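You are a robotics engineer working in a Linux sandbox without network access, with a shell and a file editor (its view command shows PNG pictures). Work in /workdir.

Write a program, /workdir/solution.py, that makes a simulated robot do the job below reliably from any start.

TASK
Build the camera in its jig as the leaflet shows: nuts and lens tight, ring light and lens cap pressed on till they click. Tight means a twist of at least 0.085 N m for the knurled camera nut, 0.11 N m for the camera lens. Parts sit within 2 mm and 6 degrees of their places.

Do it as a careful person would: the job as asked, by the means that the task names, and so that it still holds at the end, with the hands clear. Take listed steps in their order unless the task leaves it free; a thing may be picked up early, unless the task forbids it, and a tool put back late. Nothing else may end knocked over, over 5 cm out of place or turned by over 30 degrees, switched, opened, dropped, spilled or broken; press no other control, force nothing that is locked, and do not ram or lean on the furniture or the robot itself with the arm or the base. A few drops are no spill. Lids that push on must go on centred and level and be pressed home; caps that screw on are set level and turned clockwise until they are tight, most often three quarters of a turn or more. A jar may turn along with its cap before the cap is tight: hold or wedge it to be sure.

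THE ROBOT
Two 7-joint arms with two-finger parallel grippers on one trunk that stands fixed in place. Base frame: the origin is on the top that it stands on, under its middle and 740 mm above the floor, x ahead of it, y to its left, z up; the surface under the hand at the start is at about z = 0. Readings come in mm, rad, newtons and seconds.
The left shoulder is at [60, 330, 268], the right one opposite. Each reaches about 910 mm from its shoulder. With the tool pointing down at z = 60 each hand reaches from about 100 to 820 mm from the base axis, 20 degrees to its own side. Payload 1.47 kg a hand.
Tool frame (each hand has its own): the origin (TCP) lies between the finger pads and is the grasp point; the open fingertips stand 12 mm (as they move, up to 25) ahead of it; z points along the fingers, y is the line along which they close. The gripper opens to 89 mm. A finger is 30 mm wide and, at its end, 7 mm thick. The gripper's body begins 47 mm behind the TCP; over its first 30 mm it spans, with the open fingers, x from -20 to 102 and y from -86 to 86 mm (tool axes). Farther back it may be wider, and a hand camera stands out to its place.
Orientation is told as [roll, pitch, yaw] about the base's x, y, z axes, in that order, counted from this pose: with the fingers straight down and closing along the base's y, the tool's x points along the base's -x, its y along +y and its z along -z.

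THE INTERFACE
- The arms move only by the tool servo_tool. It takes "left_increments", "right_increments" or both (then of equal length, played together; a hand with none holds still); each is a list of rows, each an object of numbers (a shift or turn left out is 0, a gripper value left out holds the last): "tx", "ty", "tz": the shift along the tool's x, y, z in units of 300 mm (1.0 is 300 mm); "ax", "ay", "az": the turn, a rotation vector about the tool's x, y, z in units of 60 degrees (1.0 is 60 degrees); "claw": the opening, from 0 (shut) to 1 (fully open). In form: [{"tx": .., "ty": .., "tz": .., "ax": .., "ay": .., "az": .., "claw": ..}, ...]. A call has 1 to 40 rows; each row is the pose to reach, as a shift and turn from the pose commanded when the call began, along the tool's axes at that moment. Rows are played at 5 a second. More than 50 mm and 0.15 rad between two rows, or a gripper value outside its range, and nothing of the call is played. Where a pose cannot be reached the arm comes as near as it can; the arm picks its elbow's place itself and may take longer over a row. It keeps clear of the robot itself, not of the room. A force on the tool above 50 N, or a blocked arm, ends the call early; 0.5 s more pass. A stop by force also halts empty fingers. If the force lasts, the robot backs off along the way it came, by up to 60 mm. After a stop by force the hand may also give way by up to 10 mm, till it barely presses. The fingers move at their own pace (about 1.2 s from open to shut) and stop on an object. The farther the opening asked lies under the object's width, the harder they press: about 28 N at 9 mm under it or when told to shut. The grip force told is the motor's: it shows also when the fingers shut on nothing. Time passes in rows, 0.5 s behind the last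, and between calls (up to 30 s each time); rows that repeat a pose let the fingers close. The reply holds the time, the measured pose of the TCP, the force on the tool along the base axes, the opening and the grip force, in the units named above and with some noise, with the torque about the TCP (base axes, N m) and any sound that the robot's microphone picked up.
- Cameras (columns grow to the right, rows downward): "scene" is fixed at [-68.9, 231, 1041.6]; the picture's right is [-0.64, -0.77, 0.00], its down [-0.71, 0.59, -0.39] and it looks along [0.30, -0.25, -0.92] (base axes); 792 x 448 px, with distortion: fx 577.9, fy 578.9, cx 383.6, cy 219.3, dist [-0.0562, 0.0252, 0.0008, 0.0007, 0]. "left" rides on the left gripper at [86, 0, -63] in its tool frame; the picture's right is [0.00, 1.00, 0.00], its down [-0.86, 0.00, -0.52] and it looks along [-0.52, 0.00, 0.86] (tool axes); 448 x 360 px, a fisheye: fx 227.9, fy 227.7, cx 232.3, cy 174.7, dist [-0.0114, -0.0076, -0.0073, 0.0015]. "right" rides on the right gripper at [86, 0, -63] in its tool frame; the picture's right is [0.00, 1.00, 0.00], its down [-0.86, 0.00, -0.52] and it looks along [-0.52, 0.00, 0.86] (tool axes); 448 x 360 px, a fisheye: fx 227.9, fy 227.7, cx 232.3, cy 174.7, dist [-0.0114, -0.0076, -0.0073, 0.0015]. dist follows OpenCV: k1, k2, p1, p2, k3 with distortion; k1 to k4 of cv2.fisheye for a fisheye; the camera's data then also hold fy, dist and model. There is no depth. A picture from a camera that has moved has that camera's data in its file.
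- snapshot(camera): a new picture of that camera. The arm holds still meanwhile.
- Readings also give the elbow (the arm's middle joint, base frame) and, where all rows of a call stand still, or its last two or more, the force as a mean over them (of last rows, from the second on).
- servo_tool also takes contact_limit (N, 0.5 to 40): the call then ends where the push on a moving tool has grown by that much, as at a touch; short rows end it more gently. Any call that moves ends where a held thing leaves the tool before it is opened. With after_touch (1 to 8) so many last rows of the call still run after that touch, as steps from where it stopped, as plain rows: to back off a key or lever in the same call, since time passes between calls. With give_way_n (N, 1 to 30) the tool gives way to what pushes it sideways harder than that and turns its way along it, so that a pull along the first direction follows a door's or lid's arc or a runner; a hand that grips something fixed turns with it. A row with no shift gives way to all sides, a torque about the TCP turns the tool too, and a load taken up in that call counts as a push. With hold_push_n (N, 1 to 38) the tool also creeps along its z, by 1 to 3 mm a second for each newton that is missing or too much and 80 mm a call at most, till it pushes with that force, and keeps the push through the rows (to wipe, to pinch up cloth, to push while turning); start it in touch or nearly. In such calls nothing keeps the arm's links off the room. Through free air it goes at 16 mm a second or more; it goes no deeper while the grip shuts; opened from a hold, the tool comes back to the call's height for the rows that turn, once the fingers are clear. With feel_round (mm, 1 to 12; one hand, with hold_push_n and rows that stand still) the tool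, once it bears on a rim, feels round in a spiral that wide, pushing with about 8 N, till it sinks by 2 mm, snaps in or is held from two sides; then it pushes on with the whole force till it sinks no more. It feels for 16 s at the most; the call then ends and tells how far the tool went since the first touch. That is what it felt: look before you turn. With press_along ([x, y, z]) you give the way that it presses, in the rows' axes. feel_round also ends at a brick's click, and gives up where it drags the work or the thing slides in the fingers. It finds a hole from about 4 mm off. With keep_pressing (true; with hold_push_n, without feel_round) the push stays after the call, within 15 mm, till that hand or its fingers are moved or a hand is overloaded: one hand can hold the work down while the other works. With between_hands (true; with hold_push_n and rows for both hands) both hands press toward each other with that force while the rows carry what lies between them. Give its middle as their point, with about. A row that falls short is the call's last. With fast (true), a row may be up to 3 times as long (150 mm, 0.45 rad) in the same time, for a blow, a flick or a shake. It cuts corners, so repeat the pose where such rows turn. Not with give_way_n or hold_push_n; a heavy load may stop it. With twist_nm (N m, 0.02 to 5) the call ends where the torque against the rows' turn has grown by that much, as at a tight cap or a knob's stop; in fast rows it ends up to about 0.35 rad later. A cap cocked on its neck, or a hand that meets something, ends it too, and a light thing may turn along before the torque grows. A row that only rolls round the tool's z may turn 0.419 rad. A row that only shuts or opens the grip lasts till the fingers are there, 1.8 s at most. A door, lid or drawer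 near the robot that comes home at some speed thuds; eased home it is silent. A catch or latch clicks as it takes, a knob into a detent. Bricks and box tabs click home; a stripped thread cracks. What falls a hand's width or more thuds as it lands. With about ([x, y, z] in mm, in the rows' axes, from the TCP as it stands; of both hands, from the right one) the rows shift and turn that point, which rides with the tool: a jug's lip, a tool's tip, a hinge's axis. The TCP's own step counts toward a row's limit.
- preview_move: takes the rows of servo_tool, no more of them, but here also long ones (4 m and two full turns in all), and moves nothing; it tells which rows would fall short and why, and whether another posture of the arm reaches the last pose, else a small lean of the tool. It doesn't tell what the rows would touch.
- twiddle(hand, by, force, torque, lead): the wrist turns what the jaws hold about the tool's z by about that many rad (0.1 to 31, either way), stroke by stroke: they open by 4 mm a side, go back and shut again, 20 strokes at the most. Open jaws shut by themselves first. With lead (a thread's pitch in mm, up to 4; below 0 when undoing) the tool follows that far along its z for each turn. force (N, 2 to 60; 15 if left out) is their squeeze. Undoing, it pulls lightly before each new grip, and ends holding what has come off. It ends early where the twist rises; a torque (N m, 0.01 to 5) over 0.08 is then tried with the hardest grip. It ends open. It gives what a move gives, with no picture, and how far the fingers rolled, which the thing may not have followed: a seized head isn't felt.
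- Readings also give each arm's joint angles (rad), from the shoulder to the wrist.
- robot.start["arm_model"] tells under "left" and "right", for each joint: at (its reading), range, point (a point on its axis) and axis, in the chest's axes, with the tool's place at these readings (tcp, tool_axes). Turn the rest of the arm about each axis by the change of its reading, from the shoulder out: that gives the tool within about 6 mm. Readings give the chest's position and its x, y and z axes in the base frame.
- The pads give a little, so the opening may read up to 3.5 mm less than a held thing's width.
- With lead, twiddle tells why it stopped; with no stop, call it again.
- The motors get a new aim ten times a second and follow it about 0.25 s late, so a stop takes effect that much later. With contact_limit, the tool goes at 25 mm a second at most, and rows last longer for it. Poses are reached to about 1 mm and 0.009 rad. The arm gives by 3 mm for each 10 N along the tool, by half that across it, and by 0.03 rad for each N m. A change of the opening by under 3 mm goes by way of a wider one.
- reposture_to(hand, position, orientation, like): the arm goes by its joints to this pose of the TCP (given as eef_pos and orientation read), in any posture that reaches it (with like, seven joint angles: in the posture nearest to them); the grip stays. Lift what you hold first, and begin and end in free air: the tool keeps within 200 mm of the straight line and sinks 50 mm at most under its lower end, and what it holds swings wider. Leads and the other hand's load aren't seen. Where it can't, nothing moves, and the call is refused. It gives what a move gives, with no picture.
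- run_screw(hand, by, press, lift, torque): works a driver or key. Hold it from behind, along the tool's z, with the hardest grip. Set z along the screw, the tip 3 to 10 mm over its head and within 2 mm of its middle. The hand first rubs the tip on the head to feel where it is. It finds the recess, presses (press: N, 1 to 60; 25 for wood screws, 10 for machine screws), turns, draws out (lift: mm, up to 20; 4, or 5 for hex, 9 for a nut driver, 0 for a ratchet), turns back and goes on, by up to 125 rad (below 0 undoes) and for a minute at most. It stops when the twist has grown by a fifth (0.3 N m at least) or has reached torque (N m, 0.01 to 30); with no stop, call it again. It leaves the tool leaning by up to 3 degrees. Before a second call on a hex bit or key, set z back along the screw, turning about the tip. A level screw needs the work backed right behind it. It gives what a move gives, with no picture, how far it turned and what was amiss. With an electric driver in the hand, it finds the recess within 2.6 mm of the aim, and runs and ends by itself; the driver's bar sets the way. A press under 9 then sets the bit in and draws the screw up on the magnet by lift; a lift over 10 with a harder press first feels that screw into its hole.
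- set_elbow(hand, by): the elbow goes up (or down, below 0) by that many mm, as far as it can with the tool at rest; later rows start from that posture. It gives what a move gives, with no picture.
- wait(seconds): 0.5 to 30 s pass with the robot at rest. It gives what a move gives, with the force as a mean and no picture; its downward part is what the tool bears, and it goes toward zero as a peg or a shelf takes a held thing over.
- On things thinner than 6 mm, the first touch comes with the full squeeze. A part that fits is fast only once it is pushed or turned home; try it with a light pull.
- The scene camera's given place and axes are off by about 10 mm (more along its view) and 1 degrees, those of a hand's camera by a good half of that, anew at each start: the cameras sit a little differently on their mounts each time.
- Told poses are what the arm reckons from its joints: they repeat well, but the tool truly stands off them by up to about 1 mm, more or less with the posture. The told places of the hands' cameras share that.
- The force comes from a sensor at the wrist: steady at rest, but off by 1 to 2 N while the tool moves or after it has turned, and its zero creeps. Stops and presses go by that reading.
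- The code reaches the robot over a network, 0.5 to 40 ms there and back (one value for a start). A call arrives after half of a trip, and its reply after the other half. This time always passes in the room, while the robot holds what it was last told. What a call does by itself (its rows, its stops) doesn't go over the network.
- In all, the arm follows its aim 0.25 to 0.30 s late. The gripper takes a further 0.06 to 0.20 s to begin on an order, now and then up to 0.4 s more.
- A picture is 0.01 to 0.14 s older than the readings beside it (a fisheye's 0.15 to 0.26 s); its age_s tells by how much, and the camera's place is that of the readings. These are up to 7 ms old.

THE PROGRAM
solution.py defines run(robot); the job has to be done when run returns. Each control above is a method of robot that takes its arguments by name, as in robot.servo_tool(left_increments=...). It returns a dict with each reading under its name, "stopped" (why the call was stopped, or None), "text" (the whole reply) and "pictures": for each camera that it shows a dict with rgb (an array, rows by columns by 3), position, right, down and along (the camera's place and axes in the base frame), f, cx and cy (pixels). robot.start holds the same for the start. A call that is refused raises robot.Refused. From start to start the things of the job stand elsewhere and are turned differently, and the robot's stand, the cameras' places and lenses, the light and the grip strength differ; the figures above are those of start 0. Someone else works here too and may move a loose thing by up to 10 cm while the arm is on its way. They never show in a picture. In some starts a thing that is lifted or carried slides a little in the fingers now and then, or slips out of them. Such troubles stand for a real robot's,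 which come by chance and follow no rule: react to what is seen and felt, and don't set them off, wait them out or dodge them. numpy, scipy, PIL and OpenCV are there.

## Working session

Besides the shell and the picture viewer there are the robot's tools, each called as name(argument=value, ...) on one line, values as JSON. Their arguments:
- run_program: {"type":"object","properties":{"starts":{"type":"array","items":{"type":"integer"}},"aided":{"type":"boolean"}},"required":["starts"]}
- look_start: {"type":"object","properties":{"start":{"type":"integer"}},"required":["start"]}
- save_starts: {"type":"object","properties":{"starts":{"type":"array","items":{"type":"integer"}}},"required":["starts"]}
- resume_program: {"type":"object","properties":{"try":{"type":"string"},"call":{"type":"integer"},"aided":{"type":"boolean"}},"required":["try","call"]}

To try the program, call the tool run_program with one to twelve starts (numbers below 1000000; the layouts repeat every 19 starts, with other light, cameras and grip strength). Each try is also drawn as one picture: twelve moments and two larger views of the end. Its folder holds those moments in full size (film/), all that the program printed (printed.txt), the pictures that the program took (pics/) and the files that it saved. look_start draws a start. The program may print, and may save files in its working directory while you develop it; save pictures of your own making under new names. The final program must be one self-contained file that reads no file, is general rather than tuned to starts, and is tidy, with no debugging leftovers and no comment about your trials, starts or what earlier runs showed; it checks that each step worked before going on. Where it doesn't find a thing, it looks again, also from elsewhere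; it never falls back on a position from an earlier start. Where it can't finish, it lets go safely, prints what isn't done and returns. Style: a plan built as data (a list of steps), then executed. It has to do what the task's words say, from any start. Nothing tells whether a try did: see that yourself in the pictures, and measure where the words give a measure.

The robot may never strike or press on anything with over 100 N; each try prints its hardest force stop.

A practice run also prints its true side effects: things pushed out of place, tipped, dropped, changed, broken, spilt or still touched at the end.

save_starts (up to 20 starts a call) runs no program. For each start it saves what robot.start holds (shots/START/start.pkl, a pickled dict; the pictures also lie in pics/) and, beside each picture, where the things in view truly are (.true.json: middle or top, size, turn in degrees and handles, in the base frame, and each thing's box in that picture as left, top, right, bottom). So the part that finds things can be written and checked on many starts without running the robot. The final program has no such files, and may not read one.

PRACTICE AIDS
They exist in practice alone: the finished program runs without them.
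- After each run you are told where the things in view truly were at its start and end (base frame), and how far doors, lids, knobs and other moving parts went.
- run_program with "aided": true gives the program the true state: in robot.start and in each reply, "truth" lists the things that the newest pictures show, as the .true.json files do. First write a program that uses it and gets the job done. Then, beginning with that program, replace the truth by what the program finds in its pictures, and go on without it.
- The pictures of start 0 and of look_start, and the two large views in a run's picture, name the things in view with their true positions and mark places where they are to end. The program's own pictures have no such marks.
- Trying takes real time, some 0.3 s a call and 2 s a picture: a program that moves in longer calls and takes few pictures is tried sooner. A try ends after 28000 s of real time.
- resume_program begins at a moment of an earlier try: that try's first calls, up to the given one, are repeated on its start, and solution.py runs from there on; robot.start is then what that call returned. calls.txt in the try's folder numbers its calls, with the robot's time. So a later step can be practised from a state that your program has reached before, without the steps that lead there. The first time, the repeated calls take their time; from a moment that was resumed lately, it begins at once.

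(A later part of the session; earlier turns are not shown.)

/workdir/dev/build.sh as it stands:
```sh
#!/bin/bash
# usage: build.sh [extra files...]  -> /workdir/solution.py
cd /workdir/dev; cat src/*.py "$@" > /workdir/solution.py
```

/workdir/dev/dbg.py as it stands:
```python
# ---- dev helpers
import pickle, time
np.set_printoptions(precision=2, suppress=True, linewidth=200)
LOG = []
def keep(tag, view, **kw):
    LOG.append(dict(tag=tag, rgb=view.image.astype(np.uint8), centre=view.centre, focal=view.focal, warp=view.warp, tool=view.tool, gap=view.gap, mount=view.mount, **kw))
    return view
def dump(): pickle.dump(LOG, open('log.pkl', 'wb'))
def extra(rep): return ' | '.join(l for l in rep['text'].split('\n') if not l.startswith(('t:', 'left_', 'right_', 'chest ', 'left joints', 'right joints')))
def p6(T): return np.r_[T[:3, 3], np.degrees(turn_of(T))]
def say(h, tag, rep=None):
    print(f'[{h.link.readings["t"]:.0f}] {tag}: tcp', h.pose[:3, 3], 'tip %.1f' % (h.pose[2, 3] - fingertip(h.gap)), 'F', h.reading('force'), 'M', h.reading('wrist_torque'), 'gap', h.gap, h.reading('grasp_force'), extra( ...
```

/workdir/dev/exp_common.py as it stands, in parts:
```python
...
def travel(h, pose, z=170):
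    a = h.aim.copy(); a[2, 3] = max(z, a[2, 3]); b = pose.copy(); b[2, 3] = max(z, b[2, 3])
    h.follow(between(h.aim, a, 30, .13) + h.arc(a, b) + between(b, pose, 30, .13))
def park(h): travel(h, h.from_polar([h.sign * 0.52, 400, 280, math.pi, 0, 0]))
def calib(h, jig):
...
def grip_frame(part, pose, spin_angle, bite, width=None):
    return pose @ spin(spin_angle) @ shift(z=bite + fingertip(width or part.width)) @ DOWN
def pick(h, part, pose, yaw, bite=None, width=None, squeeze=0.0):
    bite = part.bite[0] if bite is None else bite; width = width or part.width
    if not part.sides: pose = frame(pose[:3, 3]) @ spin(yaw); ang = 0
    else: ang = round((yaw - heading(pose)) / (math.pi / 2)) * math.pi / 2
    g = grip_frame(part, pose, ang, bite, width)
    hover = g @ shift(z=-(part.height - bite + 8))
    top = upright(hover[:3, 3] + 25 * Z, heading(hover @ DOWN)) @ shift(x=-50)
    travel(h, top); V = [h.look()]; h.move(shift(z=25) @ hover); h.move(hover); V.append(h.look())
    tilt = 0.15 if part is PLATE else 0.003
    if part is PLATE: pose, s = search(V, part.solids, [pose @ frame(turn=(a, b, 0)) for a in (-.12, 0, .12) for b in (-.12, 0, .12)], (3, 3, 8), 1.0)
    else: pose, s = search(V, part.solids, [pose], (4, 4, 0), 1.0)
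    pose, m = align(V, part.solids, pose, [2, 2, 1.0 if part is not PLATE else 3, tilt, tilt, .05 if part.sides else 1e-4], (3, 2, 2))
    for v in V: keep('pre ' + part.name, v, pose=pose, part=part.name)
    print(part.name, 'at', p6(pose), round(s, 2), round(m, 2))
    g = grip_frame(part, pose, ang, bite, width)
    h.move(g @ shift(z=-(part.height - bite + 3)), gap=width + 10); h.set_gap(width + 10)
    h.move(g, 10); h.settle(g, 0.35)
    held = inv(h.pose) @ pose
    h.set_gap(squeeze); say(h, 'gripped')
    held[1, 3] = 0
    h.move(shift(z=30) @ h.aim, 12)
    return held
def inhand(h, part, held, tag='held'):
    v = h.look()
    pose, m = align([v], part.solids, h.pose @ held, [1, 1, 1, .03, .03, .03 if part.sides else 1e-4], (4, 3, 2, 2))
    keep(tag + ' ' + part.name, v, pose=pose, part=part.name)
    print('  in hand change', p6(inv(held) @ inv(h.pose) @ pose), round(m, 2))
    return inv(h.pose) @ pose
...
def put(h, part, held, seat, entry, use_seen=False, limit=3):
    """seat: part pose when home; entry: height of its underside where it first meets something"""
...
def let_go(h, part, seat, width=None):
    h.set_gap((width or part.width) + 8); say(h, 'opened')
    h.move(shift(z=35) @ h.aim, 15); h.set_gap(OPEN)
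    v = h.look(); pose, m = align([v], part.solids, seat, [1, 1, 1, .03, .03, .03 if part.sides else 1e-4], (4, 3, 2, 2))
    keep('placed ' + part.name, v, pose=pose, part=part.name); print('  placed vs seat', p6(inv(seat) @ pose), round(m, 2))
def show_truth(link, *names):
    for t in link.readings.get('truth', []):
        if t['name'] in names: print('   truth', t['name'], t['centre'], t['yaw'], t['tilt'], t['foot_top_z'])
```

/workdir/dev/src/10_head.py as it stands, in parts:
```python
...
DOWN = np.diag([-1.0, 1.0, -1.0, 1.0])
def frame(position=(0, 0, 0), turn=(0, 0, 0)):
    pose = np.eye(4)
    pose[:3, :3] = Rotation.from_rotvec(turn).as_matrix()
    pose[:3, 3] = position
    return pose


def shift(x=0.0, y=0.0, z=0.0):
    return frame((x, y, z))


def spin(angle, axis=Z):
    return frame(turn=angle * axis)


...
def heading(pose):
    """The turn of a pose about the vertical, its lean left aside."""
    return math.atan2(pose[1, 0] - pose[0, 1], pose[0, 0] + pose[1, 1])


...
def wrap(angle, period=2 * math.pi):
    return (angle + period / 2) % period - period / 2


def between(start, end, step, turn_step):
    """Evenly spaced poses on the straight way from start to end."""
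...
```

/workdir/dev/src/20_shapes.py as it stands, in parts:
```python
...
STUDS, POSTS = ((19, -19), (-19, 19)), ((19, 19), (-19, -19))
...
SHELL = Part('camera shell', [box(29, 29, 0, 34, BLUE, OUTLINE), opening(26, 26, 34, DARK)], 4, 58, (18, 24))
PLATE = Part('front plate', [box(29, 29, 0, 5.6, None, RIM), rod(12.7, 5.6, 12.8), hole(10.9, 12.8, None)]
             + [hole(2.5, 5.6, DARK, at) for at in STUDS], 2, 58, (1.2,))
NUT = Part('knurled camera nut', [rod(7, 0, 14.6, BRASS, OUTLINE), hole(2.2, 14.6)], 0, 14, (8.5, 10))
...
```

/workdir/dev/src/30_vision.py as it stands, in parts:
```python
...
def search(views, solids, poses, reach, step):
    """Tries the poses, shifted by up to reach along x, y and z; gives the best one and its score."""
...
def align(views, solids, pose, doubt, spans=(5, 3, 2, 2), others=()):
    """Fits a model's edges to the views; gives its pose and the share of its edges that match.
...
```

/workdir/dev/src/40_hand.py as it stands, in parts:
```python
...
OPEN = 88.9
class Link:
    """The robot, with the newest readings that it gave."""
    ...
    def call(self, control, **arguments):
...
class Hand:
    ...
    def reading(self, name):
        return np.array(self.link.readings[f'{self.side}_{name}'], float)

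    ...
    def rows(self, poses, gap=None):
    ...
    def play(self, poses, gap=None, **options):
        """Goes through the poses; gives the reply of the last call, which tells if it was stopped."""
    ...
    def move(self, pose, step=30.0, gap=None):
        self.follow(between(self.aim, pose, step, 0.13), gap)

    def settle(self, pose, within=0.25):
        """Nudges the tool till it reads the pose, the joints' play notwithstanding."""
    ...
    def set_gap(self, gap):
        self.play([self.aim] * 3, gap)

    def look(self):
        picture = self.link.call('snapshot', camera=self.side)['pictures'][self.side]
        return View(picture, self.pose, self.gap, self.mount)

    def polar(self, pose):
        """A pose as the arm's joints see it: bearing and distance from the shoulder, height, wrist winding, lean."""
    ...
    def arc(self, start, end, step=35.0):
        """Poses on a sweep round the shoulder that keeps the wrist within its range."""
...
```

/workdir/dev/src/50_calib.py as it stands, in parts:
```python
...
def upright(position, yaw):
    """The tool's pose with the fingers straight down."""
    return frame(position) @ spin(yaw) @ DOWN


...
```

```bash
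cd /workdir/dev; cat > res0.py <<'E'


# ---- resumed on start 0
def resumed(robot):
    robot.start.setdefault('arm_model', {s: {'point': [[60.0, y, 0.0]]} for s, y in (('left', 330.0), ('right', -330.0))})
    link = Link(robot); L, R = Hand(link, 'left'), Hand(link, 'right')
    R.mount = np.array([7.6795, -6.2122, -2.2243, 6.05e-05, -0.0090836, -0.0039954]); R.jig = frame((354.83, 80.917, -1.118), (0, 0, 0.00038))
    L.mount = np.array([-2.3662, 0.8955, 7.8374, 0.0055546, 0.002184, -0.0052]); L.jig = frame((355.192, 79.984, -0.36), (0, 0, 0.00051))
    return link, L, R
def tp(x, y, z, yaw): return shift(x, y, z) @ spin(math.radians(yaw + 90))
E
cat > exp2.py <<'E'
def run(robot):
    link, L, R = resumed(robot)
    try:
        park(L); h = R
        held = pick(h, SHELL, tp(200, 292, 0, 155), 1.2 + math.pi)
        inhand(h, SHELL, held)
        seat = h.jig @ shift(0, 0, 27) @ spin(0)
        g = seat @ inv(held); print('yaw at seat', heading(g @ DOWN))
        best = min(range(4), key=lambda k: abs(wrap(heading(seat @ spin(k * math.pi / 2) @ inv(held) @ DOWN) - math.pi)))
        seat = seat @ spin(best * math.pi / 2)
        put(h, SHELL, held, seat, 79, limit=6)
        let_go(h, SHELL, seat)
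        h.move(shift(z=0.1) @ h.aim); show_truth(link, SHELL.name)
        # plate by its boss
        pose = tp(509, -200, 4, -110)
        yaw = math.radians(-20 - 45 + 180 + 90)
        top = upright(pose[:3, 3] + 75 * Z, yaw)
        travel(h, top @ shift(x=-50)); V = [h.look()]; h.move(top); h.move(shift(z=-15) @ top); V.append(h.look())
        pose, s = search(V, PLATE.solids, [pose @ frame(turn=(a, b, 0)) for a in (-.14, -.07, 0, .07, .14) for b in (-.14, -.07, 0, .07, .14)], (3, 3, 6), 1.0)
        pose, m = align(V, PLATE.solids, pose, [2, 2, 3, .1, .1, .05], (3, 2, 2))
        for v in V: keep('pre plate', v, pose=pose, part=PLATE.name)
        print('plate', p6(pose), s, m)
        ang = min([math.radians(-45), math.radians(135)], key=lambda a: abs(wrap(heading(pose @ spin(a)) - yaw)))
        g = grip_frame(PLATE, pose, ang, 6.8, 25.4)
        h.move(g @ shift(z=-14), gap=35); h.set_gap(35); h.move(g, 6); h.settle(g, 0.35)
        held = inv(h.pose) @ pose; h.set_gap(0); say(h, 'gripped'); held[1, 3] = 0
        h.move(shift(z=30) @ h.aim, 12)
        inhand(h, PLATE, held)
        seat = min([h.jig @ shift(0, 0, 61) @ spin(a) for a in (0, math.pi)], key=lambda s: abs(h.polar(s @ inv(held))[3] - math.pi))
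        put(h, PLATE, held, seat, 78, use_seen=True, limit=6)
        let_go(h, PLATE, seat, 25.4)
        h.move(shift(z=0.1) @ h.aim); show_truth(link, PLATE.name)
    finally: dump()
E
./build.sh dbg.py exp_common.py res0.py exp2.py
```

```text
(no output)
```

resume_program(try="008_start0", call=147, aided=true)

```text
start 0: the program crashed; ended at 216 s after 2 calls; force stops 0; side effects: none; picture: runs/009_start0/film.png
truly, at the start (base frame, mm): power board middle [417.0, 329.0, 21.0], turned -90.0 degrees; board spacer middle [263.0, 153.0, 8.0], turned -112.0 degrees; board spacer middle [443.0, 153.0, 8.0], turned 68.0 degrees; sensor board middle [417.0, 241.0, 18.0], turned -90.0 degrees; camera shell middle [200.0, 292.0, 17.0], turned 155.0 degrees; front plate middle [509.0, -200.0, 11.0], turned -110.0 degrees; infrared filter middle [251.0, 8.0, 6.0], turned -23.0 degrees; knurled camera nut middle [235.0, 52.0, 8.0], turned -19.0 degrees; knurled camera nut middle [148.0, 53.0, 8.0], turned -35.0 degrees; camera lens middle [124.0, -180.0, 25.0], turned -4.0 degrees; ring light middle [203.0, -65.0, 6.0], turned 6.0 degrees; lens cap middle [453.0, 65.0, 6.0], turned -8.0 degrees; camera board tray middle [355.0, 285.0, 8.0], turned -90.0 degrees; camera optics tray middle [365.0, -136.0, 8.0], turned -92.0 degrees; camera back middle [355.0, 80.0, 47.0], turned -90.0 degrees; camera jig middle [355.0, 80.0, 11.0], turned -90.0 degrees
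truly, at the end (base frame, mm): power board middle [354.0, 80.0, 41.0], turned -90.0 degrees; board spacer middle [374.0, 61.0, 45.0], turned 155.0 degrees; board spacer middle [336.0, 98.0, 45.0], turned 114.0 degrees; sensor board middle [355.0, 79.0, 56.0], turned -90.0 degrees; camera shell middle [200.0, 292.0, 17.0], turned 155.0 degrees; front plate middle [509.0, -200.0, 11.0], turned -110.0 degrees; infrared filter middle [251.0, 8.0, 6.0], turned -23.0 degrees; knurled camera nut middle [235.0, 52.0, 8.0], turned -19.0 degrees; knurled camera nut middle [148.0, 53.0, 8.0], turned -35.0 degrees; camera lens middle [124.0, -180.0, 25.0], turned -4.0 degrees; ring light middle [203.0, -65.0, 6.0], turned 6.0 degrees; lens cap middle [453.0, 65.0, 6.0], turned -8.0 degrees; camera board tray middle [355.0, 285.0, 8.0], turned -90.0 degrees; red plug middle [390.0, 519.0, 7.0], turned -180.0 degrees; camera back middle [355.0, 80.0, 47.0], turned -90.0 degrees; red plug middle [350.0, 519.0, 7.0], turned 180.0 degrees
Traceback (most recent call last):
  File "solution.py", line 641, in run
    held = pick(h, SHELL, tp(200, 292, 0, 155), 1.2 + math.pi)
  File "solution.py", line 584, in pick
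    travel(h, top); V = [h.look()]; h.move(shift(z=25) @ hover); h.move(hover); V.append(h.look())
    ~~~~~~^^^^^^^^
  File "solution.py", line 564, in travel
    h.follow(between(h.aim, a, 30, .13) + h.arc(a, b) + between(b, pose, 30, .13))
    ~~~~~~~~^^^^^^^^^^^^^^^^^^^^^^^^^^^^^^^^^^^^^^^^^^^^^^^^^^^^^^^^^^^^^^^^^^^^^^
  File "solution.py", line 453, in follow
    reply = self.play([*poses, poses[-1]], gap)
  File "solution.py", line 444, in play
    raise Setback(f'the {self.side} arm fell short')
<run_path>.Setback: the right arm fell short
```

```bash
cd /workdir/dev; cat >> res0.py <<'E'
def preview(h, poses):
    k = max(1, math.ceil(len(poses) / 40))
    return h.link.call('preview_move', **h.rows(poses[k - 1::k][:39] + [poses[-1]]))['text']
def path(h, pose, z=170):
    a = h.aim.copy(); a[2, 3] = max(z, a[2, 3]); b = pose.copy(); b[2, 3] = max(z, b[2, 3])
    return between(h.aim, a, 30, .13) + h.arc(a, b) + between(b, pose, 30, .13)
E
cat > exp3.py <<'E'
def run(robot):
    link, L, R = resumed(robot)
    park(L); h = R
    print(L.reading('joint angles'), L.reading('elbow'), R.reading('joint angles'))
    for k in range(4):
        yaw = math.radians(155 + 90 + 90 * k)
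        g = upright((200, 292, 39), yaw)
        print(k, round(wrap(yaw), 2), h.polar(g)[3], preview(h, path(h, g))[:600])
E
./build.sh dbg.py exp_common.py res0.py exp3.py
```

```text
(no output)
```

resume_program(try="008_start0", call=147, aided=true)

```text
start 0: the program ran to its end; ended at 209 s after 5 calls; force stops 0; side effects: none; picture: runs/010_start0/film.png
truly, at the start (base frame, mm): power board middle [417.0, 329.0, 21.0], turned -90.0 degrees; board spacer middle [263.0, 153.0, 8.0], turned -112.0 degrees; board spacer middle [443.0, 153.0, 8.0], turned 68.0 degrees; sensor board middle [417.0, 241.0, 18.0], turned -90.0 degrees; camera shell middle [200.0, 292.0, 17.0], turned 155.0 degrees; front plate middle [509.0, -200.0, 11.0], turned -110.0 degrees; infrared filter middle [251.0, 8.0, 6.0], turned -23.0 degrees; knurled camera nut middle [235.0, 52.0, 8.0], turned -19.0 degrees; knurled camera nut middle [148.0, 53.0, 8.0], turned -35.0 degrees; camera lens middle [124.0, -180.0, 25.0], turned -4.0 degrees; ring light middle [203.0, -65.0, 6.0], turned 6.0 degrees; lens cap middle [453.0, 65.0, 6.0], turned -8.0 degrees; camera board tray middle [355.0, 285.0, 8.0], turned -90.0 degrees; camera optics tray middle [365.0, -136.0, 8.0], turned -92.0 degrees; camera back middle [355.0, 80.0, 47.0], turned -90.0 degrees; camera jig middle [355.0, 80.0, 11.0], turned -90.0 degrees
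truly, at the end (base frame, mm): power board middle [354.0, 80.0, 41.0], turned -90.0 degrees; board spacer middle [374.0, 61.0, 45.0], turned 155.0 degrees; board spacer middle [336.0, 98.0, 45.0], turned 114.0 degrees; sensor board middle [355.0, 79.0, 56.0], turned -90.0 degrees; camera shell middle [200.0, 292.0, 17.0], turned 155.0 degrees; front plate middle [509.0, -200.0, 11.0], turned -110.0 degrees; infrared filter middle [251.0, 8.0, 6.0], turned -23.0 degrees; knurled camera nut middle [235.0, 52.0, 8.0], turned -19.0 degrees; knurled camera nut middle [148.0, 53.0, 8.0], turned -35.0 degrees; camera lens middle [124.0, -180.0, 25.0], turned -4.0 degrees; ring light middle [203.0, -65.0, 6.0], turned 6.0 degrees; lens cap middle [453.0, 65.0, 6.0], turned -8.0 degrees; red plug middle [390.0, 519.0, 7.0], turned -180.0 degrees; red plug middle [350.0, 519.0, 7.0], turned 180.0 degrees; white plug middle [315.0, 519.0, 7.0], turned -180.0 degrees; yellow lead middle [295.0, -507.0, 2.0]
[ 0.23 -0.35 -0.65  2.16 -0.22  1.26  0.2 ] [  7.1 375.1 557.9] [ 0.45 -0.41 -0.83  2.15 -0.31  1.29  0.27]
0 -2.01 2.926498269210676 right hand would fall short: row 19, 20, 21 (row 19: the arm would meet the other arm; short by 41.0 mm and 0.0 rad; no clear posture reaches the last pose from here; it does with the tool turned by [0.105, 0.244, 0.0] rad about the base axes)
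1 -0.44 4.497294596005572 right hand would fall short: row 18, 19, 20, 21 (row 18: the arm would meet the robot's body; short by 15.0 mm and 1.361 rad; no clear posture reaches the last pose from here; it does with the tool turned by [0.227, 0.471, 0.0] rad about the base axes)
2 1.13 6.068090922800469 right hand would fall short: row 13, 14, 15, 16, 17, 18, 19, 20, 21, 22 (row 13: joint 7 at its end (1 is at the shoulder); short by 5.0 mm and 0.471 rad; no clear posture reaches the last pose from here; it does with the tool turned by [-0.087, 0.244, 0.0] rad about the base axes)
3 2.71 1.355701942415779 every row is in reach
```

```bash
cd /workdir/dev; sed -i 's/1.2 + math.pi)/2.71)/' exp2.py; ./build.sh dbg.py exp_common.py res0.py exp2.py
```

```text
(no output)
```

resume_program(try="008_start0", call=147, aided=true)

```text
start 0: the program crashed; ended at 217 s after 2 calls; force stops 0; side effects: none; picture: runs/011_start0/film.png
truly, at the start (base frame, mm): power board middle [417.0, 329.0, 21.0], turned -90.0 degrees; board spacer middle [263.0, 153.0, 8.0], turned -112.0 degrees; board spacer middle [443.0, 153.0, 8.0], turned 68.0 degrees; sensor board middle [417.0, 241.0, 18.0], turned -90.0 degrees; camera shell middle [200.0, 292.0, 17.0], turned 155.0 degrees; front plate middle [509.0, -200.0, 11.0], turned -110.0 degrees; infrared filter middle [251.0, 8.0, 6.0], turned -23.0 degrees; knurled camera nut middle [235.0, 52.0, 8.0], turned -19.0 degrees; knurled camera nut middle [148.0, 53.0, 8.0], turned -35.0 degrees; camera lens middle [124.0, -180.0, 25.0], turned -4.0 degrees; ring light middle [203.0, -65.0, 6.0], turned 6.0 degrees; lens cap middle [453.0, 65.0, 6.0], turned -8.0 degrees; camera board tray middle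 [355.0, 285.0, 8.0], turned -90.0 degrees; camera optics tray middle [365.0, -136.0, 8.0], turned -92.0 degrees; camera back middle [355.0, 80.0, 47.0], turned -90.0 degrees; camera jig middle [355.0, 80.0, 11.0], turned -90.0 degrees
truly, at the end (base frame, mm): power board middle [354.0, 80.0, 41.0], turned -90.0 degrees; board spacer middle [336.0, 98.0, 45.0], turned 114.0 degrees; sensor board middle [355.0, 79.0, 56.0], turned -90.0 degrees; camera shell middle [200.0, 292.0, 17.0], turned 155.0 degrees; front plate middle [509.0, -200.0, 11.0], turned -110.0 degrees; infrared filter middle [251.0, 8.0, 6.0], turned -23.0 degrees; knurled camera nut middle [235.0, 52.0, 8.0], turned -19.0 degrees; knurled camera nut middle [148.0, 53.0, 8.0], turned -35.0 degrees; camera lens middle [124.0, -180.0, 25.0], turned -4.0 degrees; ring light middle [203.0, -65.0, 6.0], turned 6.0 degrees; lens cap middle [453.0, 65.0, 6.0], turned -8.0 degrees; camera board tray middle [355.0, 285.0, 8.0], turned -90.0 degrees; green plug middle [200.0, 519.0, 7.0], turned 180.0 degrees; red plug middle [390.0, 519.0, 7.0], turned -180.0 degrees; green plug middle [240.0, 519.0, 7.0], turned -180.0 degrees; red plug middle [350.0, 519.0, 7.0], turned 180.0 degrees
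Traceback (most recent call last):
  File "solution.py", line 647, in run
    held = pick(h, SHELL, tp(200, 292, 0, 155), 2.71)
  File "solution.py", line 584, in pick
    travel(h, top); V = [h.look()]; h.move(shift(z=25) @ hover); h.move(hover); V.append(h.look())
    ~~~~~~^^^^^^^^
  File "solution.py", line 564, in travel
    h.follow(between(h.aim, a, 30, .13) + h.arc(a, b) + between(b, pose, 30, .13))
    ~~~~~~~~^^^^^^^^^^^^^^^^^^^^^^^^^^^^^^^^^^^^^^^^^^^^^^^^^^^^^^^^^^^^^^^^^^^^^^
  File "solution.py", line 453, in follow
    reply = self.play([*poses, poses[-1]], gap)
  File "solution.py", line 444, in play
    raise Setback(f'the {self.side} arm fell short')
<run_path>.Setback: the right arm fell short
```

```bash
cd /workdir/dev; sed -i 's/def pick(h, part, pose, yaw, bite=None, width=None, squeeze=0.0):/def pick(h, part, pose, yaw, bite=None, width=None, squeeze=0.0, back=-50):/; s/heading(hover @ DOWN)) @ shift(x=-50)/heading(hover @ DOWN)) @ shift(x=back)/; s/h.sign \* 0.52, 400, 280/h.sign * 0.9, 400, 280/' exp_common.py; sed -i 's/155), 2.71)/155), 2.71, back=30)/' exp2.py; sed -i "s/raise Setback(f'the {self.side} arm fell short')/raise Setback(f'the {self.side} arm fell short' + reply['text'][-400:])/" src/40_hand.py; ./build.sh dbg.py exp_common.py res0.py exp2.py
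```

```text
(no output)
```

resume_program(try="008_start0", call=147, aided=true)

```text
start 0: the program ran to its end; ended at 286 s after 50 calls; force stops 0; side effects: none; picture: runs/012_start0/film.png
truly, at the start (base frame, mm): power board middle [417.0, 329.0, 21.0], turned -90.0 degrees; board spacer middle [263.0, 153.0, 8.0], turned -112.0 degrees; board spacer middle [443.0, 153.0, 8.0], turned 68.0 degrees; sensor board middle [417.0, 241.0, 18.0], turned -90.0 degrees; camera shell middle [200.0, 292.0, 17.0], turned 155.0 degrees; front plate middle [509.0, -200.0, 11.0], turned -110.0 degrees; infrared filter middle [251.0, 8.0, 6.0], turned -23.0 degrees; knurled camera nut middle [235.0, 52.0, 8.0], turned -19.0 degrees; knurled camera nut middle [148.0, 53.0, 8.0], turned -35.0 degrees; camera lens middle [124.0, -180.0, 25.0], turned -4.0 degrees; ring light middle [203.0, -65.0, 6.0], turned 6.0 degrees; lens cap middle [453.0, 65.0, 6.0], turned -8.0 degrees; camera board tray middle [355.0, 285.0, 8.0], turned -90.0 degrees; camera optics tray middle [365.0, -136.0, 8.0], turned -92.0 degrees; camera back middle [355.0, 80.0, 47.0], turned -90.0 degrees; camera jig middle [355.0, 80.0, 11.0], turned -90.0 degrees
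truly, at the end (base frame, mm): power board middle [354.0, 80.0, 41.0], turned -90.0 degrees; board spacer middle [336.0, 99.0, 45.0], turned 114.0 degrees; sensor board middle [356.0, 79.0, 56.0], turned -90.0 degrees; camera shell middle [355.0, 80.0, 45.0], turned 180.0 degrees; front plate middle [356.0, 80.0, 69.0], turned 90.0 degrees; infrared filter middle [251.0, 8.0, 6.0], turned -23.0 degrees; knurled camera nut middle [235.0, 52.0, 8.0], turned -19.0 degrees; knurled camera nut middle [148.0, 53.0, 8.0], turned -35.0 degrees; camera lens middle [124.0, -180.0, 25.0], turned -4.0 degrees; ring light middle [203.0, -65.0, 6.0], turned 6.0 degrees; lens cap middle [453.0, 65.0, 6.0], turned -8.0 degrees; camera back middle [355.0, 80.0, 47.0], turned -90.0 degrees; camera jig middle [355.0, 80.0, 11.0], turned -90.0 degrees; camera board tray middle [355.0, 285.0, 8.0], turned -90.0 degrees; camera optics tray middle [365.0, -136.0, 8.0], turned -92.0 degrees; camera leaflet middle [609.0, 109.0, 133.0], turned -94.0 degrees
camera shell at [ 199.19  292.42   -1.71    0.01   -0.06 -114.94] 0.64 0.86
[226] gripped: tcp [199.1 292.3  37.6] tip 16.4 F [-0.1 -0.2 -0.2] M [ 0.    0.03 -0.03] gap 58.0 27.2 
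  in hand change [-0.25 -0.39  0.17  0.3   0.12  0.04] 0.63
yaw at seat -1.571761089099935
  in hand change [-0.22 -1.21 -0.53 -1.61  0.47 -0.14] 0.54
[233] hover: tcp [354.9  80.7 119.7] tip 98.5 F [-0.3 -0.1 -1.3] M [ 0.03  0.   -0.04] gap 58.0 27.3 
  part error [ 0.14  0.02 -0.11 -0.06 -0.02 -0.15]
[239] lowered: tcp [354.7  81.1  65.8] tip 44.6 F [0.  0.4 0.5] M [-0.05 -0.03  0.01] gap 58.0 27.1 stopped in row 30 (right hand): the force on the tool changed by as much as was asked; the commanded pose now lies on the row's line, as far along as the tool got
  part vs seat [-0.18 -0.18  0.6  -0.06 -0.13 -0.15]
[241] opened: tcp [354.8  81.1  65.8] tip 46.3 F [0.1 0.3 0.3] M [-0.03  0.01  0.  ] gap 66.0 0.0 
  placed vs seat [ 0.03  0.1   0.78  0.   -0.51 -0.25] 0.83
   truth camera shell [355.0, 80.0, 45.0] 180.0 0 [28.0, 62.0]
plate [ 508.81 -198.94    4.8    -1.16    7.61  -19.57] 0.8821528170833887 0.9295139806875911
[264] gripped: tcp [ 513.3 -199.3   37. ] tip 12.1 F [0.4 0.1 0.7] M [-0.04  0.02  0.01] gap 25.2 28.3 
  in hand change [ 0.28 -0.17 -0.57  0.06  0.3   0.04] 0.92
  in hand change [ 0.43 -0.33 -0.38 -0.16  0.23  0.15] 0.74
[277] hover: tcp [355.1  80.8 111.7] tip 86.8 F [ 0.2  0.6 -0.9] M [-0.1  -0.02  0.02] gap 25.2 27.5 
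  part error [ 0.   -0.06 -0.49 -0.12  0.25  0.18]
[280] lowered: tcp [355.4  81.   94.7] tip 69.8 F [-0.1 -0.7  0.8] M [0.07 0.   0.  ] gap 25.2 28.7 stopped in row 12 (right hand): the force on the tool changed by as much as was asked; the commanded pose now lies on the row's line, as far along as the tool got
  part vs seat [-0.3  -0.35  2.13 -0.29  0.25  0.18]
[282] opened: tcp [355.4  81.   94.7] tip 70.2 F [ 0.3 -0.3  0.2] M [ 0.05  0.04 -0.01] gap 33.5 0.1 
  placed vs seat [-0.93 -0.17  0.67  0.51  0.76 -0.06] 0.64
   truth front plate [356.0, 80.0, 69.0] 90.0 0 [62.0, 75.0]
```

```bash
cd /workdir/dev; tail -2 ../runs/012_start0/calls.txt; cat > exp4.py <<'E'
def brief(rep): return extra(rep)[:500]
def run(robot):
    link, L, R = resumed(robot)
    try:
        h = R
        for xy, at in (((235, 52), STUDS[0]), ((148, 53), STUDS[1])):
            held = pick(h, NUT, tp(*xy, 0, 0), math.pi + 0.9 if xy[0] > 200 else math.pi + 0.3, back=-30)
            inhand(h, NUT, held)
            seat = h.jig @ shift(*at, 68) @ spin(-1.57)
            put(h, NUT, held, seat, 78, limit=3)
            for k in range(4):
                rep = link.call('twiddle', hand=h.side, by=12.0, force=15, torque=0.12, lead=0.7); h.aim = h.pose
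                say(h, 'twiddle', rep); print('   yaw', heading(h.pose @ DOWN)); show_truth(link, NUT.name)
                if rep['stopped'] or 'twist' in rep['text']: break
            h.move(shift(z=35) @ h.aim, 15); h.set_gap(OPEN); keep('nut', h.look()); h.move(shift(z=0.1) @ h.aim); show_truth(link, NUT.name)
    finally: dump()
E
./build.sh dbg.py exp_common.py res0.py exp4.py
```

```text
196 285.3 s snapshot
197 286.3 s servo_tool
```

resume_program(try="012_start0", call=197, aided=true)

```text
start 0: the program ran to its end; ended at 718 s after 66 calls; force stops 0; side effects: none; picture: runs/013_start0/film.png
truly, at the start (base frame, mm): power board middle [417.0, 329.0, 21.0], turned -90.0 degrees; board spacer middle [263.0, 153.0, 8.0], turned -112.0 degrees; board spacer middle [443.0, 153.0, 8.0], turned 68.0 degrees; sensor board middle [417.0, 241.0, 18.0], turned -90.0 degrees; camera shell middle [200.0, 292.0, 17.0], turned 155.0 degrees; front plate middle [509.0, -200.0, 11.0], turned -110.0 degrees; infrared filter middle [251.0, 8.0, 6.0], turned -23.0 degrees; knurled camera nut middle [235.0, 52.0, 8.0], turned -19.0 degrees; knurled camera nut middle [148.0, 53.0, 8.0], turned -35.0 degrees; camera lens middle [124.0, -180.0, 25.0], turned -4.0 degrees; ring light middle [203.0, -65.0, 6.0], turned 6.0 degrees; lens cap middle [453.0, 65.0, 6.0], turned -8.0 degrees; camera board tray middle [355.0, 285.0, 8.0], turned -90.0 degrees; camera optics tray middle [365.0, -136.0, 8.0], turned -92.0 degrees; camera back middle [355.0, 80.0, 47.0], turned -90.0 degrees; camera jig middle [355.0, 80.0, 11.0], turned -90.0 degrees
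truly, at the end (base frame, mm): power board middle [355.0, 81.0, 41.0], turned -89.0 degrees; board spacer middle [336.0, 98.0, 45.0], turned 115.0 degrees; sensor board middle [355.0, 81.0, 56.0], turned -89.0 degrees; camera shell middle [356.0, 80.0, 45.0], turned -179.0 degrees; front plate middle [355.0, 80.0, 68.0], turned 91.0 degrees; infrared filter middle [251.0, 8.0, 6.0], turned -23.0 degrees; knurled camera nut middle [374.0, 61.0, 75.0], turned 127.0 degrees; knurled camera nut middle [336.0, 99.0, 75.0], turned -171.0 degrees; camera lens middle [124.0, -180.0, 25.0], turned -4.0 degrees; ring light middle [203.0, -65.0, 6.0], turned 6.0 degrees; lens cap middle [453.0, 65.0, 6.0], turned -8.0 degrees; camera back middle [355.0, 80.0, 47.0], turned -89.0 degrees; camera jig middle [355.0, 80.0, 11.0], turned -90.0 degrees; camera board tray middle [355.0, 285.0, 8.0], turned -90.0 degrees; camera leaflet middle [609.0, 109.0, 133.0], turned -94.0 degrees; camera optics tray middle [365.0, -136.0, 8.0], turned -92.0 degrees
 torque asked for
   yaw -2.2730800069940043
   truth knurled camera nut [374.0, 61.0, 75.0] 126.0 0 [68.0, 83.0]
   truth knurled camera nut [148.0, 53.0, 8.0] -35.0 0 [0.0, 15.0]
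   truth knurled camera nut [374.0, 61.0, 75.0] 126.0 0 [68.0, 83.0]
   truth knurled camera nut [148.0, 53.0, 8.0] -35.0 0 [0.0, 15.0]
knurled camera nut at [ 147.68   53.91   -0.49   -0.02   -0.   -162.81] 0.76 0.86
[520] gripped: tcp [147.4  53.3  33.7] tip 8.7 F [ 0.  -0.5 -0.5] M [ 0.07  0.02 -0.01] gap 14.0 28.0 
  in hand change [ 0.   -0.03 -0.43  0.06 -0.17 -0.  ] 0.56
  in hand change [ 0.01 -0.01 -0.45  0.19 -0.36 -0.  ] 0.57
[534] hover: tcp [336.1 100.5 113.3] tip 88.3 F [-0.2 -0.5 -0.3] M [ 0.07 -0.02  0.01] gap 14.0 27.7 
  part error [-0.28  0.21  0.01  0.06 -0.07  0.06]
[536] lowered: tcp [335.7 100.2 110.1] tip 85.1 F [-0.1 -0.4  0.1] M [ 0.02  0.01 -0.01] gap 14.0 27.9 stopped in row 3 (right hand): the force on the tool changed by as much as was asked; the commanded pose now lies on the row's line, as far along as the tool got
  part vs seat [ 0.01 -0.19  9.43  0.06 -0.07  0.06]
[581] twiddle: tcp [335.8 100.3 107.9] tip 82.9 F [-0.1  0.   0.2] M [-0.01  0.01 -0.01] gap 22.1 0.2 fingers rolled: 12.008 | strokes: 5
   yaw 2.124018000145501
   truth knurled camera nut [374.0, 61.0, 75.0] 126.0 0 [68.0, 83.0]
   truth knurled camera nut [336.0, 99.0, 79.0] 88.0 0 [71.0, 86.0]
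[630] twiddle: tcp [335.6 100.1 106.9] tip 81.9 F [ 0.1 -0.4  0.3] M [ 0.04  0.04 -0.01] gap 22.1 0.0 fingers rolled: 12.008 | strokes: 5
   yaw 2.69793699854574
   truth knurled camera nut [374.0, 61.0, 75.0] 126.0 0 [68.0, 83.0]
   truth knurled camera nut [336.0, 99.0, 77.0] 120.0 0 [70.0, 85.0]
[679] twiddle: tcp [335.4  99.7 104.9] tip 79.9 F [-0.1 -0.1  0.2] M [ 0.02  0.01 -0.01] gap 22.1 0.1 fingers rolled: 12.008 | strokes: 5
   yaw -3.0280945041108613
   truth knurled camera nut [374.0, 61.0, 75.0] 126.0 0 [68.0, 83.0]
   truth knurled camera nut [336.0, 99.0, 76.0] 150.0 0 [69.0, 84.0]
[713] twiddle: tcp [336.   99.6 104. ] tip 79.0 F [ 0.3 -0.1 -0.1] M [ 0.    0.06 -0.01] gap 21.6 0.0 fingers rolled: 5.114 | strokes: 5 | stopped: the twist at the wrist rose to the torque asked for
   yaw -2.287961998806128
   truth knurled camera nut [374.0, 61.0, 75.0] 127.0 0 [68.0, 83.0]
   truth knurled camera nut [336.0, 99.0, 75.0] -171.0 0 [68.0, 83.0]
   truth knurled camera nut [374.0, 61.0, 75.0] 127.0 0 [68.0, 83.0]
   truth knurled camera nut [336.0, 99.0, 75.0] -171.0 0 [68.0, 83.0]
```

```bash
cd /workdir; head -24 runs/013_start0/printed.txt | grep -v '148.0, 53' | cut -c1-260; ls runs/013_start0/pics | tail -12
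```

```text
knurled camera nut at [ 234.71   52.55   -0.88   -0.01    0.01 -128.43] 0.76 0.78
[298] gripped: tcp [234.7  52.8  32.6] tip 7.6 F [ 0.1 -0.6  0.3] M [ 0.07  0.03 -0.03] gap 13.5 27.9 
  in hand change [ 0.41 -0.2  -0.27 -0.1  -0.07 -0.  ] 0.69
  in hand change [ 0.6  -0.03 -0.27  0.21 -0.56 -0.  ] 0.61
[306] hover: tcp [373.6  62.3 112.9] tip 87.9 F [ 0.2 -0.3  0.1] M [ 0.04  0.05 -0.02] gap 13.5 28.6 
  part error [-0.19 -0.24  0.02 -0.13 -0.    0.  ]
[308] lowered: tcp [373.8  62.3 109.2] tip 84.2 F [-0.2 -0.7  0.2] M [ 0.03 -0.01 -0.01] gap 13.5 27.4 stopped in row 4 (right hand): the force on the tool changed by as much as was asked; the commanded pose now lies on the row's line, as far along as the tool
  part vs seat [-0.12 -0.04  8.94 -0.13 -0.12  0.  ]
[348] twiddle: tcp [373.4  61.9 108.4] tip 83.4 F [ 0.  -0.2 -0.2] M [ 0.03  0.01 -0.01] gap 22.1 0.1 fingers rolled: 12.008 | strokes: 5
   yaw 2.138
   truth knurled camera nut [374.0, 61.0, 79.0] 47.0 0 [71.0, 86.0]
[397] twiddle: tcp [373.6  62.1 107. ] tip 82.0 F [-0.1 -0.2 -0.1] M [ 0.03  0.02 -0.03] gap 22.1 0.0 fingers rolled: 12.008 | strokes: 5
   yaw 2.6950425011121086
   truth knurled camera nut [374.0, 61.0, 77.0] 80.0 0 [70.0, 85.0]
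[463] twiddle: tcp [374.2  62.  104.8] tip 79.8 F [-0.1 -0.2 -0.2] M [0.03 0.01 0.  ] gap 22.1 0.0 fingers rolled: 12.008 | strokes: 8
   yaw 2.9951680097581006
   truth knurled camera nut [374.0, 61.0, 76.0] 126.0 0 [69.0, 84.0]
[498] twiddle: tcp [374.1  61.6 105.2] tip 80.2 F [-0.1 -0.3 -0.4] M [ 0.04  0.01 -0.01] gap 21.6 0.0 fingers rolled: 5.812 | strokes: 5 | stopped: the twist at the wrist rose to the torque asked for
   yaw -2.2730800069940043
   truth knurled camera nut [374.0, 61.0, 75.0] 126.0 0 [68.0, 83.0]
262_right.json
262_right.png
265_right.json
265_right.png
268_right.json
268_right.png
282_right.json
282_right.png
285_right.json
285_right.png
306_right.json
306_right.png
```

View /workdir/runs/013_start0/film.png

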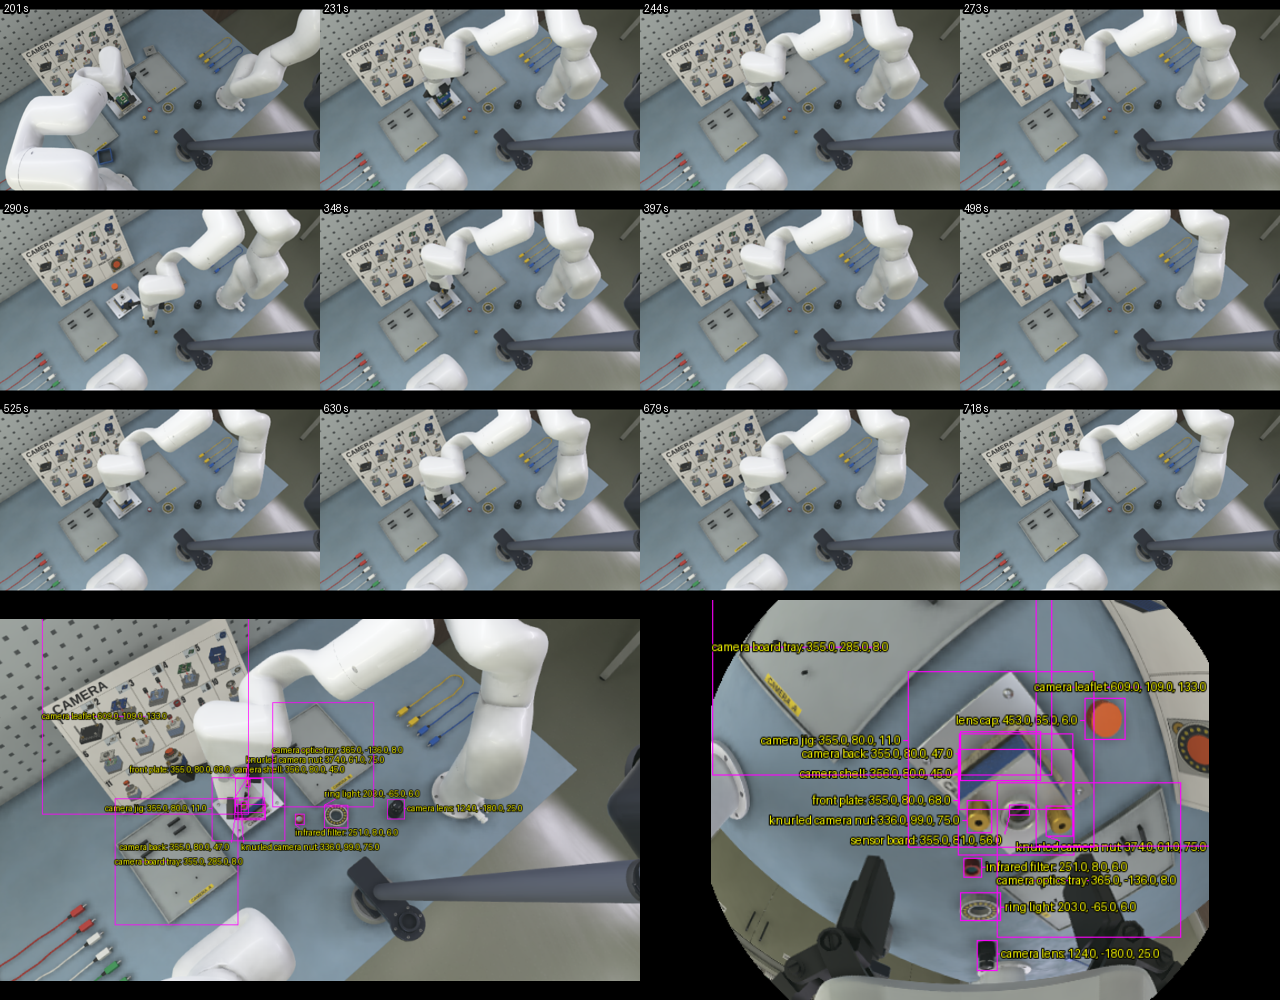

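```bash
cd /workdir/dev; tail -1 ../runs/013_start0/calls.txt; cat > exp5.py <<'E'
def run(robot):
    link, L, R = resumed(robot)
    h = R
    g = upright((336.0, 99.9, 68 - 1.1 + 9.5 + 25), 2.4)
    travel(h, shift(z=20) @ g, 140); h.set_gap(22); h.move(g, 10); h.settle(g); say(h, 'open'); h.set_gap(0); say(h, 'grip')
    m0 = h.reading('wrist_torque')[2]
    for k in range(40):
        rep = h.play([h.aim @ spin(0.04)] * 3)
        nut = [t['yaw'] for t in link.readings['truth'] if t['name'] == NUT.name][-1]
        print(k, 'yaw %.3f' % heading(h.pose @ DOWN), 'nut', nut, 'M', h.reading('wrist_torque'), 'F', h.reading('force'), extra(rep))
E
./build.sh dbg.py exp_common.py res0.py exp5.py
```

```text
263 717.9 s servo_tool
```

resume_program(try="013_start0", call=263, aided=true)

```text
start 0: the program ran to its end; ended at 780 s after 52 calls; force stops 0; side effects: cam nut1 is still touched; picture: runs/014_start0/film.png
truly, at the start (base frame, mm): power board middle [417.0, 329.0, 21.0], turned -90.0 degrees; board spacer middle [263.0, 153.0, 8.0], turned -112.0 degrees; board spacer middle [443.0, 153.0, 8.0], turned 68.0 degrees; sensor board middle [417.0, 241.0, 18.0], turned -90.0 degrees; camera shell middle [200.0, 292.0, 17.0], turned 155.0 degrees; front plate middle [509.0, -200.0, 11.0], turned -110.0 degrees; infrared filter middle [251.0, 8.0, 6.0], turned -23.0 degrees; knurled camera nut middle [235.0, 52.0, 8.0], turned -19.0 degrees; knurled camera nut middle [148.0, 53.0, 8.0], turned -35.0 degrees; camera lens middle [124.0, -180.0, 25.0], turned -4.0 degrees; ring light middle [203.0, -65.0, 6.0], turned 6.0 degrees; lens cap middle [453.0, 65.0, 6.0], turned -8.0 degrees; camera board tray middle [355.0, 285.0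, 8.0], turned -90.0 degrees; camera optics tray middle [365.0, -136.0, 8.0], turned -92.0 degrees; camera back middle [355.0, 80.0, 47.0], turned -90.0 degrees; camera jig middle [355.0, 80.0, 11.0], turned -90.0 degrees
truly, at the end (base frame, mm): sensor board middle [355.0, 80.0, 56.0], turned -90.0 degrees; camera shell middle [355.0, 80.0, 45.0], turned 179.0 degrees; front plate middle [355.0, 80.0, 68.0], turned 89.0 degrees; infrared filter middle [251.0, 8.0, 6.0], turned -23.0 degrees; knurled camera nut middle [374.0, 61.0, 75.0], turned 125.0 degrees; knurled camera nut middle [336.0, 99.0, 75.0], turned -179.0 degrees; camera lens middle [124.0, -180.0, 25.0], turned -4.0 degrees; ring light middle [203.0, -65.0, 6.0], turned 6.0 degrees; lens cap middle [453.0, 65.0, 6.0], turned -8.0 degrees; camera back middle [355.0, 80.0, 47.0], turned -91.0 degrees; camera jig middle [355.0, 80.0, 11.0], turned -90.0 degrees; camera board tray middle [355.0, 285.0, 8.0], turned -90.0 degrees; camera optics tray middle [365.0, -136.0, 8.0], turned -92.0 degrees; camera leaflet middle [609.0, 109.0, 133.0], turned -94.0 degrees; white lead middle [295.0, 637.0, 2.0]; red lead middle [370.0, 637.0, 2.0]
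 2.321 nut -173.0 M [-0.07 -0.02  0.07] F [-0.2  0.2  0.6] 
2 yaw 2.283 nut -173.0 M [0.03 0.02 0.05] F [-0.1 -0.1  0.3] 
3 yaw 2.243 nut -173.0 M [-0.03  0.02  0.04] F [-0.2  0.2  0.1] 
4 yaw 2.199 nut -174.0 M [-0.03  0.03  0.04] F [-0.2  0.2  0.1] 
5 yaw 2.159 nut -174.0 M [0.01 0.02 0.04] F [-0.2 -0.2  0. ] 
6 yaw 2.121 nut -174.0 M [-0.03 -0.01  0.02] F [-0.3 -0.2  0. ] 
7 yaw 2.079 nut -174.0 M [-0.03  0.04  0.04] F [-0.1 -0.1  0.2] 
8 yaw 2.042 nut -174.0 M [-0.01  0.04  0.03] F [0.1 0.1 0.4] 
9 yaw 2.000 nut -174.0 M [0.   0.02 0.04] F [0.  0.2 0.1] 
10 yaw 1.964 nut -174.0 M [0.   0.   0.05] F [-0.1 -0.1  0.3] 
11 yaw 1.922 nut -174.0 M [-0.04 -0.01  0.05] F [-0.4 -0.1  0.2] 
12 yaw 1.883 nut -175.0 M [0.   0.05 0.05] F [ 0.  -0.3  0.2] 
13 yaw 1.845 nut -175.0 M [-0.05 -0.02  0.07] F [-0.4  0.3 -0.2] 
14 yaw 1.801 nut -175.0 M [-0.05  0.01  0.08] F [0.1 0.7 0.1] 
15 yaw 1.761 nut -176.0 M [-0.04  0.02  0.06] F [0.2 0.4 0.1] 
16 yaw 1.723 nut -176.0 M [-0.03  0.03  0.06] F [0.2 0.2 0.3] 
17 yaw 1.684 nut -176.0 M [-0.05  0.02  0.06] F [-0.1  0.1  0.2] 
18 yaw 1.642 nut -176.0 M [-0.05  0.02  0.07] F [-0.1  0.2  0.3] 
19 yaw 1.601 nut -177.0 M [-0.06 -0.02  0.05] F [-0.2  0.3  0. ] 
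20 yaw 1.558 nut -177.0 M [-0.02  0.    0.05] F [0.2 0.3 0.2] 
21 yaw 1.522 nut -177.0 M [-0.03 -0.02  0.04] F [ 0.1  0.3 -0.1] 
22 yaw 1.482 nut -177.0 M [-0.02  0.01  0.04] F [0.1 0.  0.2] 
23 yaw 1.443 nut -177.0 M [-0.03  0.    0.04] F [-0.2  0.1  0.4] 
24 yaw 1.401 nut -177.0 M [-0.03 -0.03  0.05] F [-0.4 -0.1  0.4] 
25 yaw 1.365 nut -177.0 M [-0.08  0.01  0.06] F [0.1 0.5 0.1] 
26 yaw 1.323 nut -177.0 M [-0.03  0.03  0.07] F [0.6 0.2 0.1] 
27 yaw 1.281 nut -178.0 M [0.   0.03 0.08] F [ 0.5 -0.1  0.2] 
28 yaw 1.243 nut -178.0 M [-0.03 -0.05  0.07] F [0.4 1.  0.2] 
29 yaw 1.204 nut -178.0 M [-0.07  0.01  0.07] F [-0.3  0.2  0.1] 
30 yaw 1.164 nut -179.0 M [-0.03 -0.03  0.08] F [-0.4  0.2  0.3] 
31 yaw 1.120 nut -179.0 M [-0.06 -0.02  0.07] F [0.1 0.2 0.4] 
32 yaw 1.081 nut -179.0 M [-0.07  0.02  0.06] F [0.4 0.6 0.1] 
33 yaw 1.040 nut -179.0 M [-0.05  0.    0.07] F [0.2 0.4 0.1] 
34 yaw 1.003 nut -179.0 M [-0.02  0.03  0.06] F [0.2 1.1 0.1] 
35 yaw 0.960 nut -179.0 M [-0.07  0.    0.01] F [-0.4  0.2  0.4] 
36 yaw 0.923 nut -179.0 M [-0.06 -0.02  0.05] F [-0.4  0.   0.2] 
37 yaw 0.880 nut -179.0 M [-0.07  0.02  0.06] F [-0.6 -0.2  0.3] 
38 yaw 0.843 nut -179.0 M [-0.07  0.02  0.06] F [-0.5 -0.1  0.4] 
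39 yaw 0.801 nut -179.0 M [-0.05  0.02  0.08] F [-0.6  0.1  0.2]
```

```bash
cd /workdir/dev; cat > exp5.py <<'E'
def yaws(link):
    T = link.readings['truth']
    return [t['yaw'] for t in T if t['name'] in (NUT.name, 'camera back')]
def run(robot):
    link, L, R = resumed(robot)
    h = R
    g = upright((336.0, 99.9, 68 - 1.1 + 8.5 + 25), 2.4)
    travel(h, shift(z=20) @ g, 140); h.set_gap(22); h.move(g, 10); h.settle(g); say(h, 'open'); print(yaws(link))
    for tq in (0.12, 0.14, 0.16, 0.2, 0.25, 0.4):
        rep = link.call('twiddle', hand=h.side, by=3.0, force=30, torque=tq, lead=0.7); h.aim = h.pose
        say(h, 'twiddle %.2f' % tq, rep); print('   yaw', heading(h.pose @ DOWN), yaws(link))
        g2 = upright(g[:3, 3], heading(h.pose @ DOWN)); h.move(g2); h.settle(g2)
E
./build.sh dbg.py exp_common.py res0.py exp5.py
```

```text
(no output)
```

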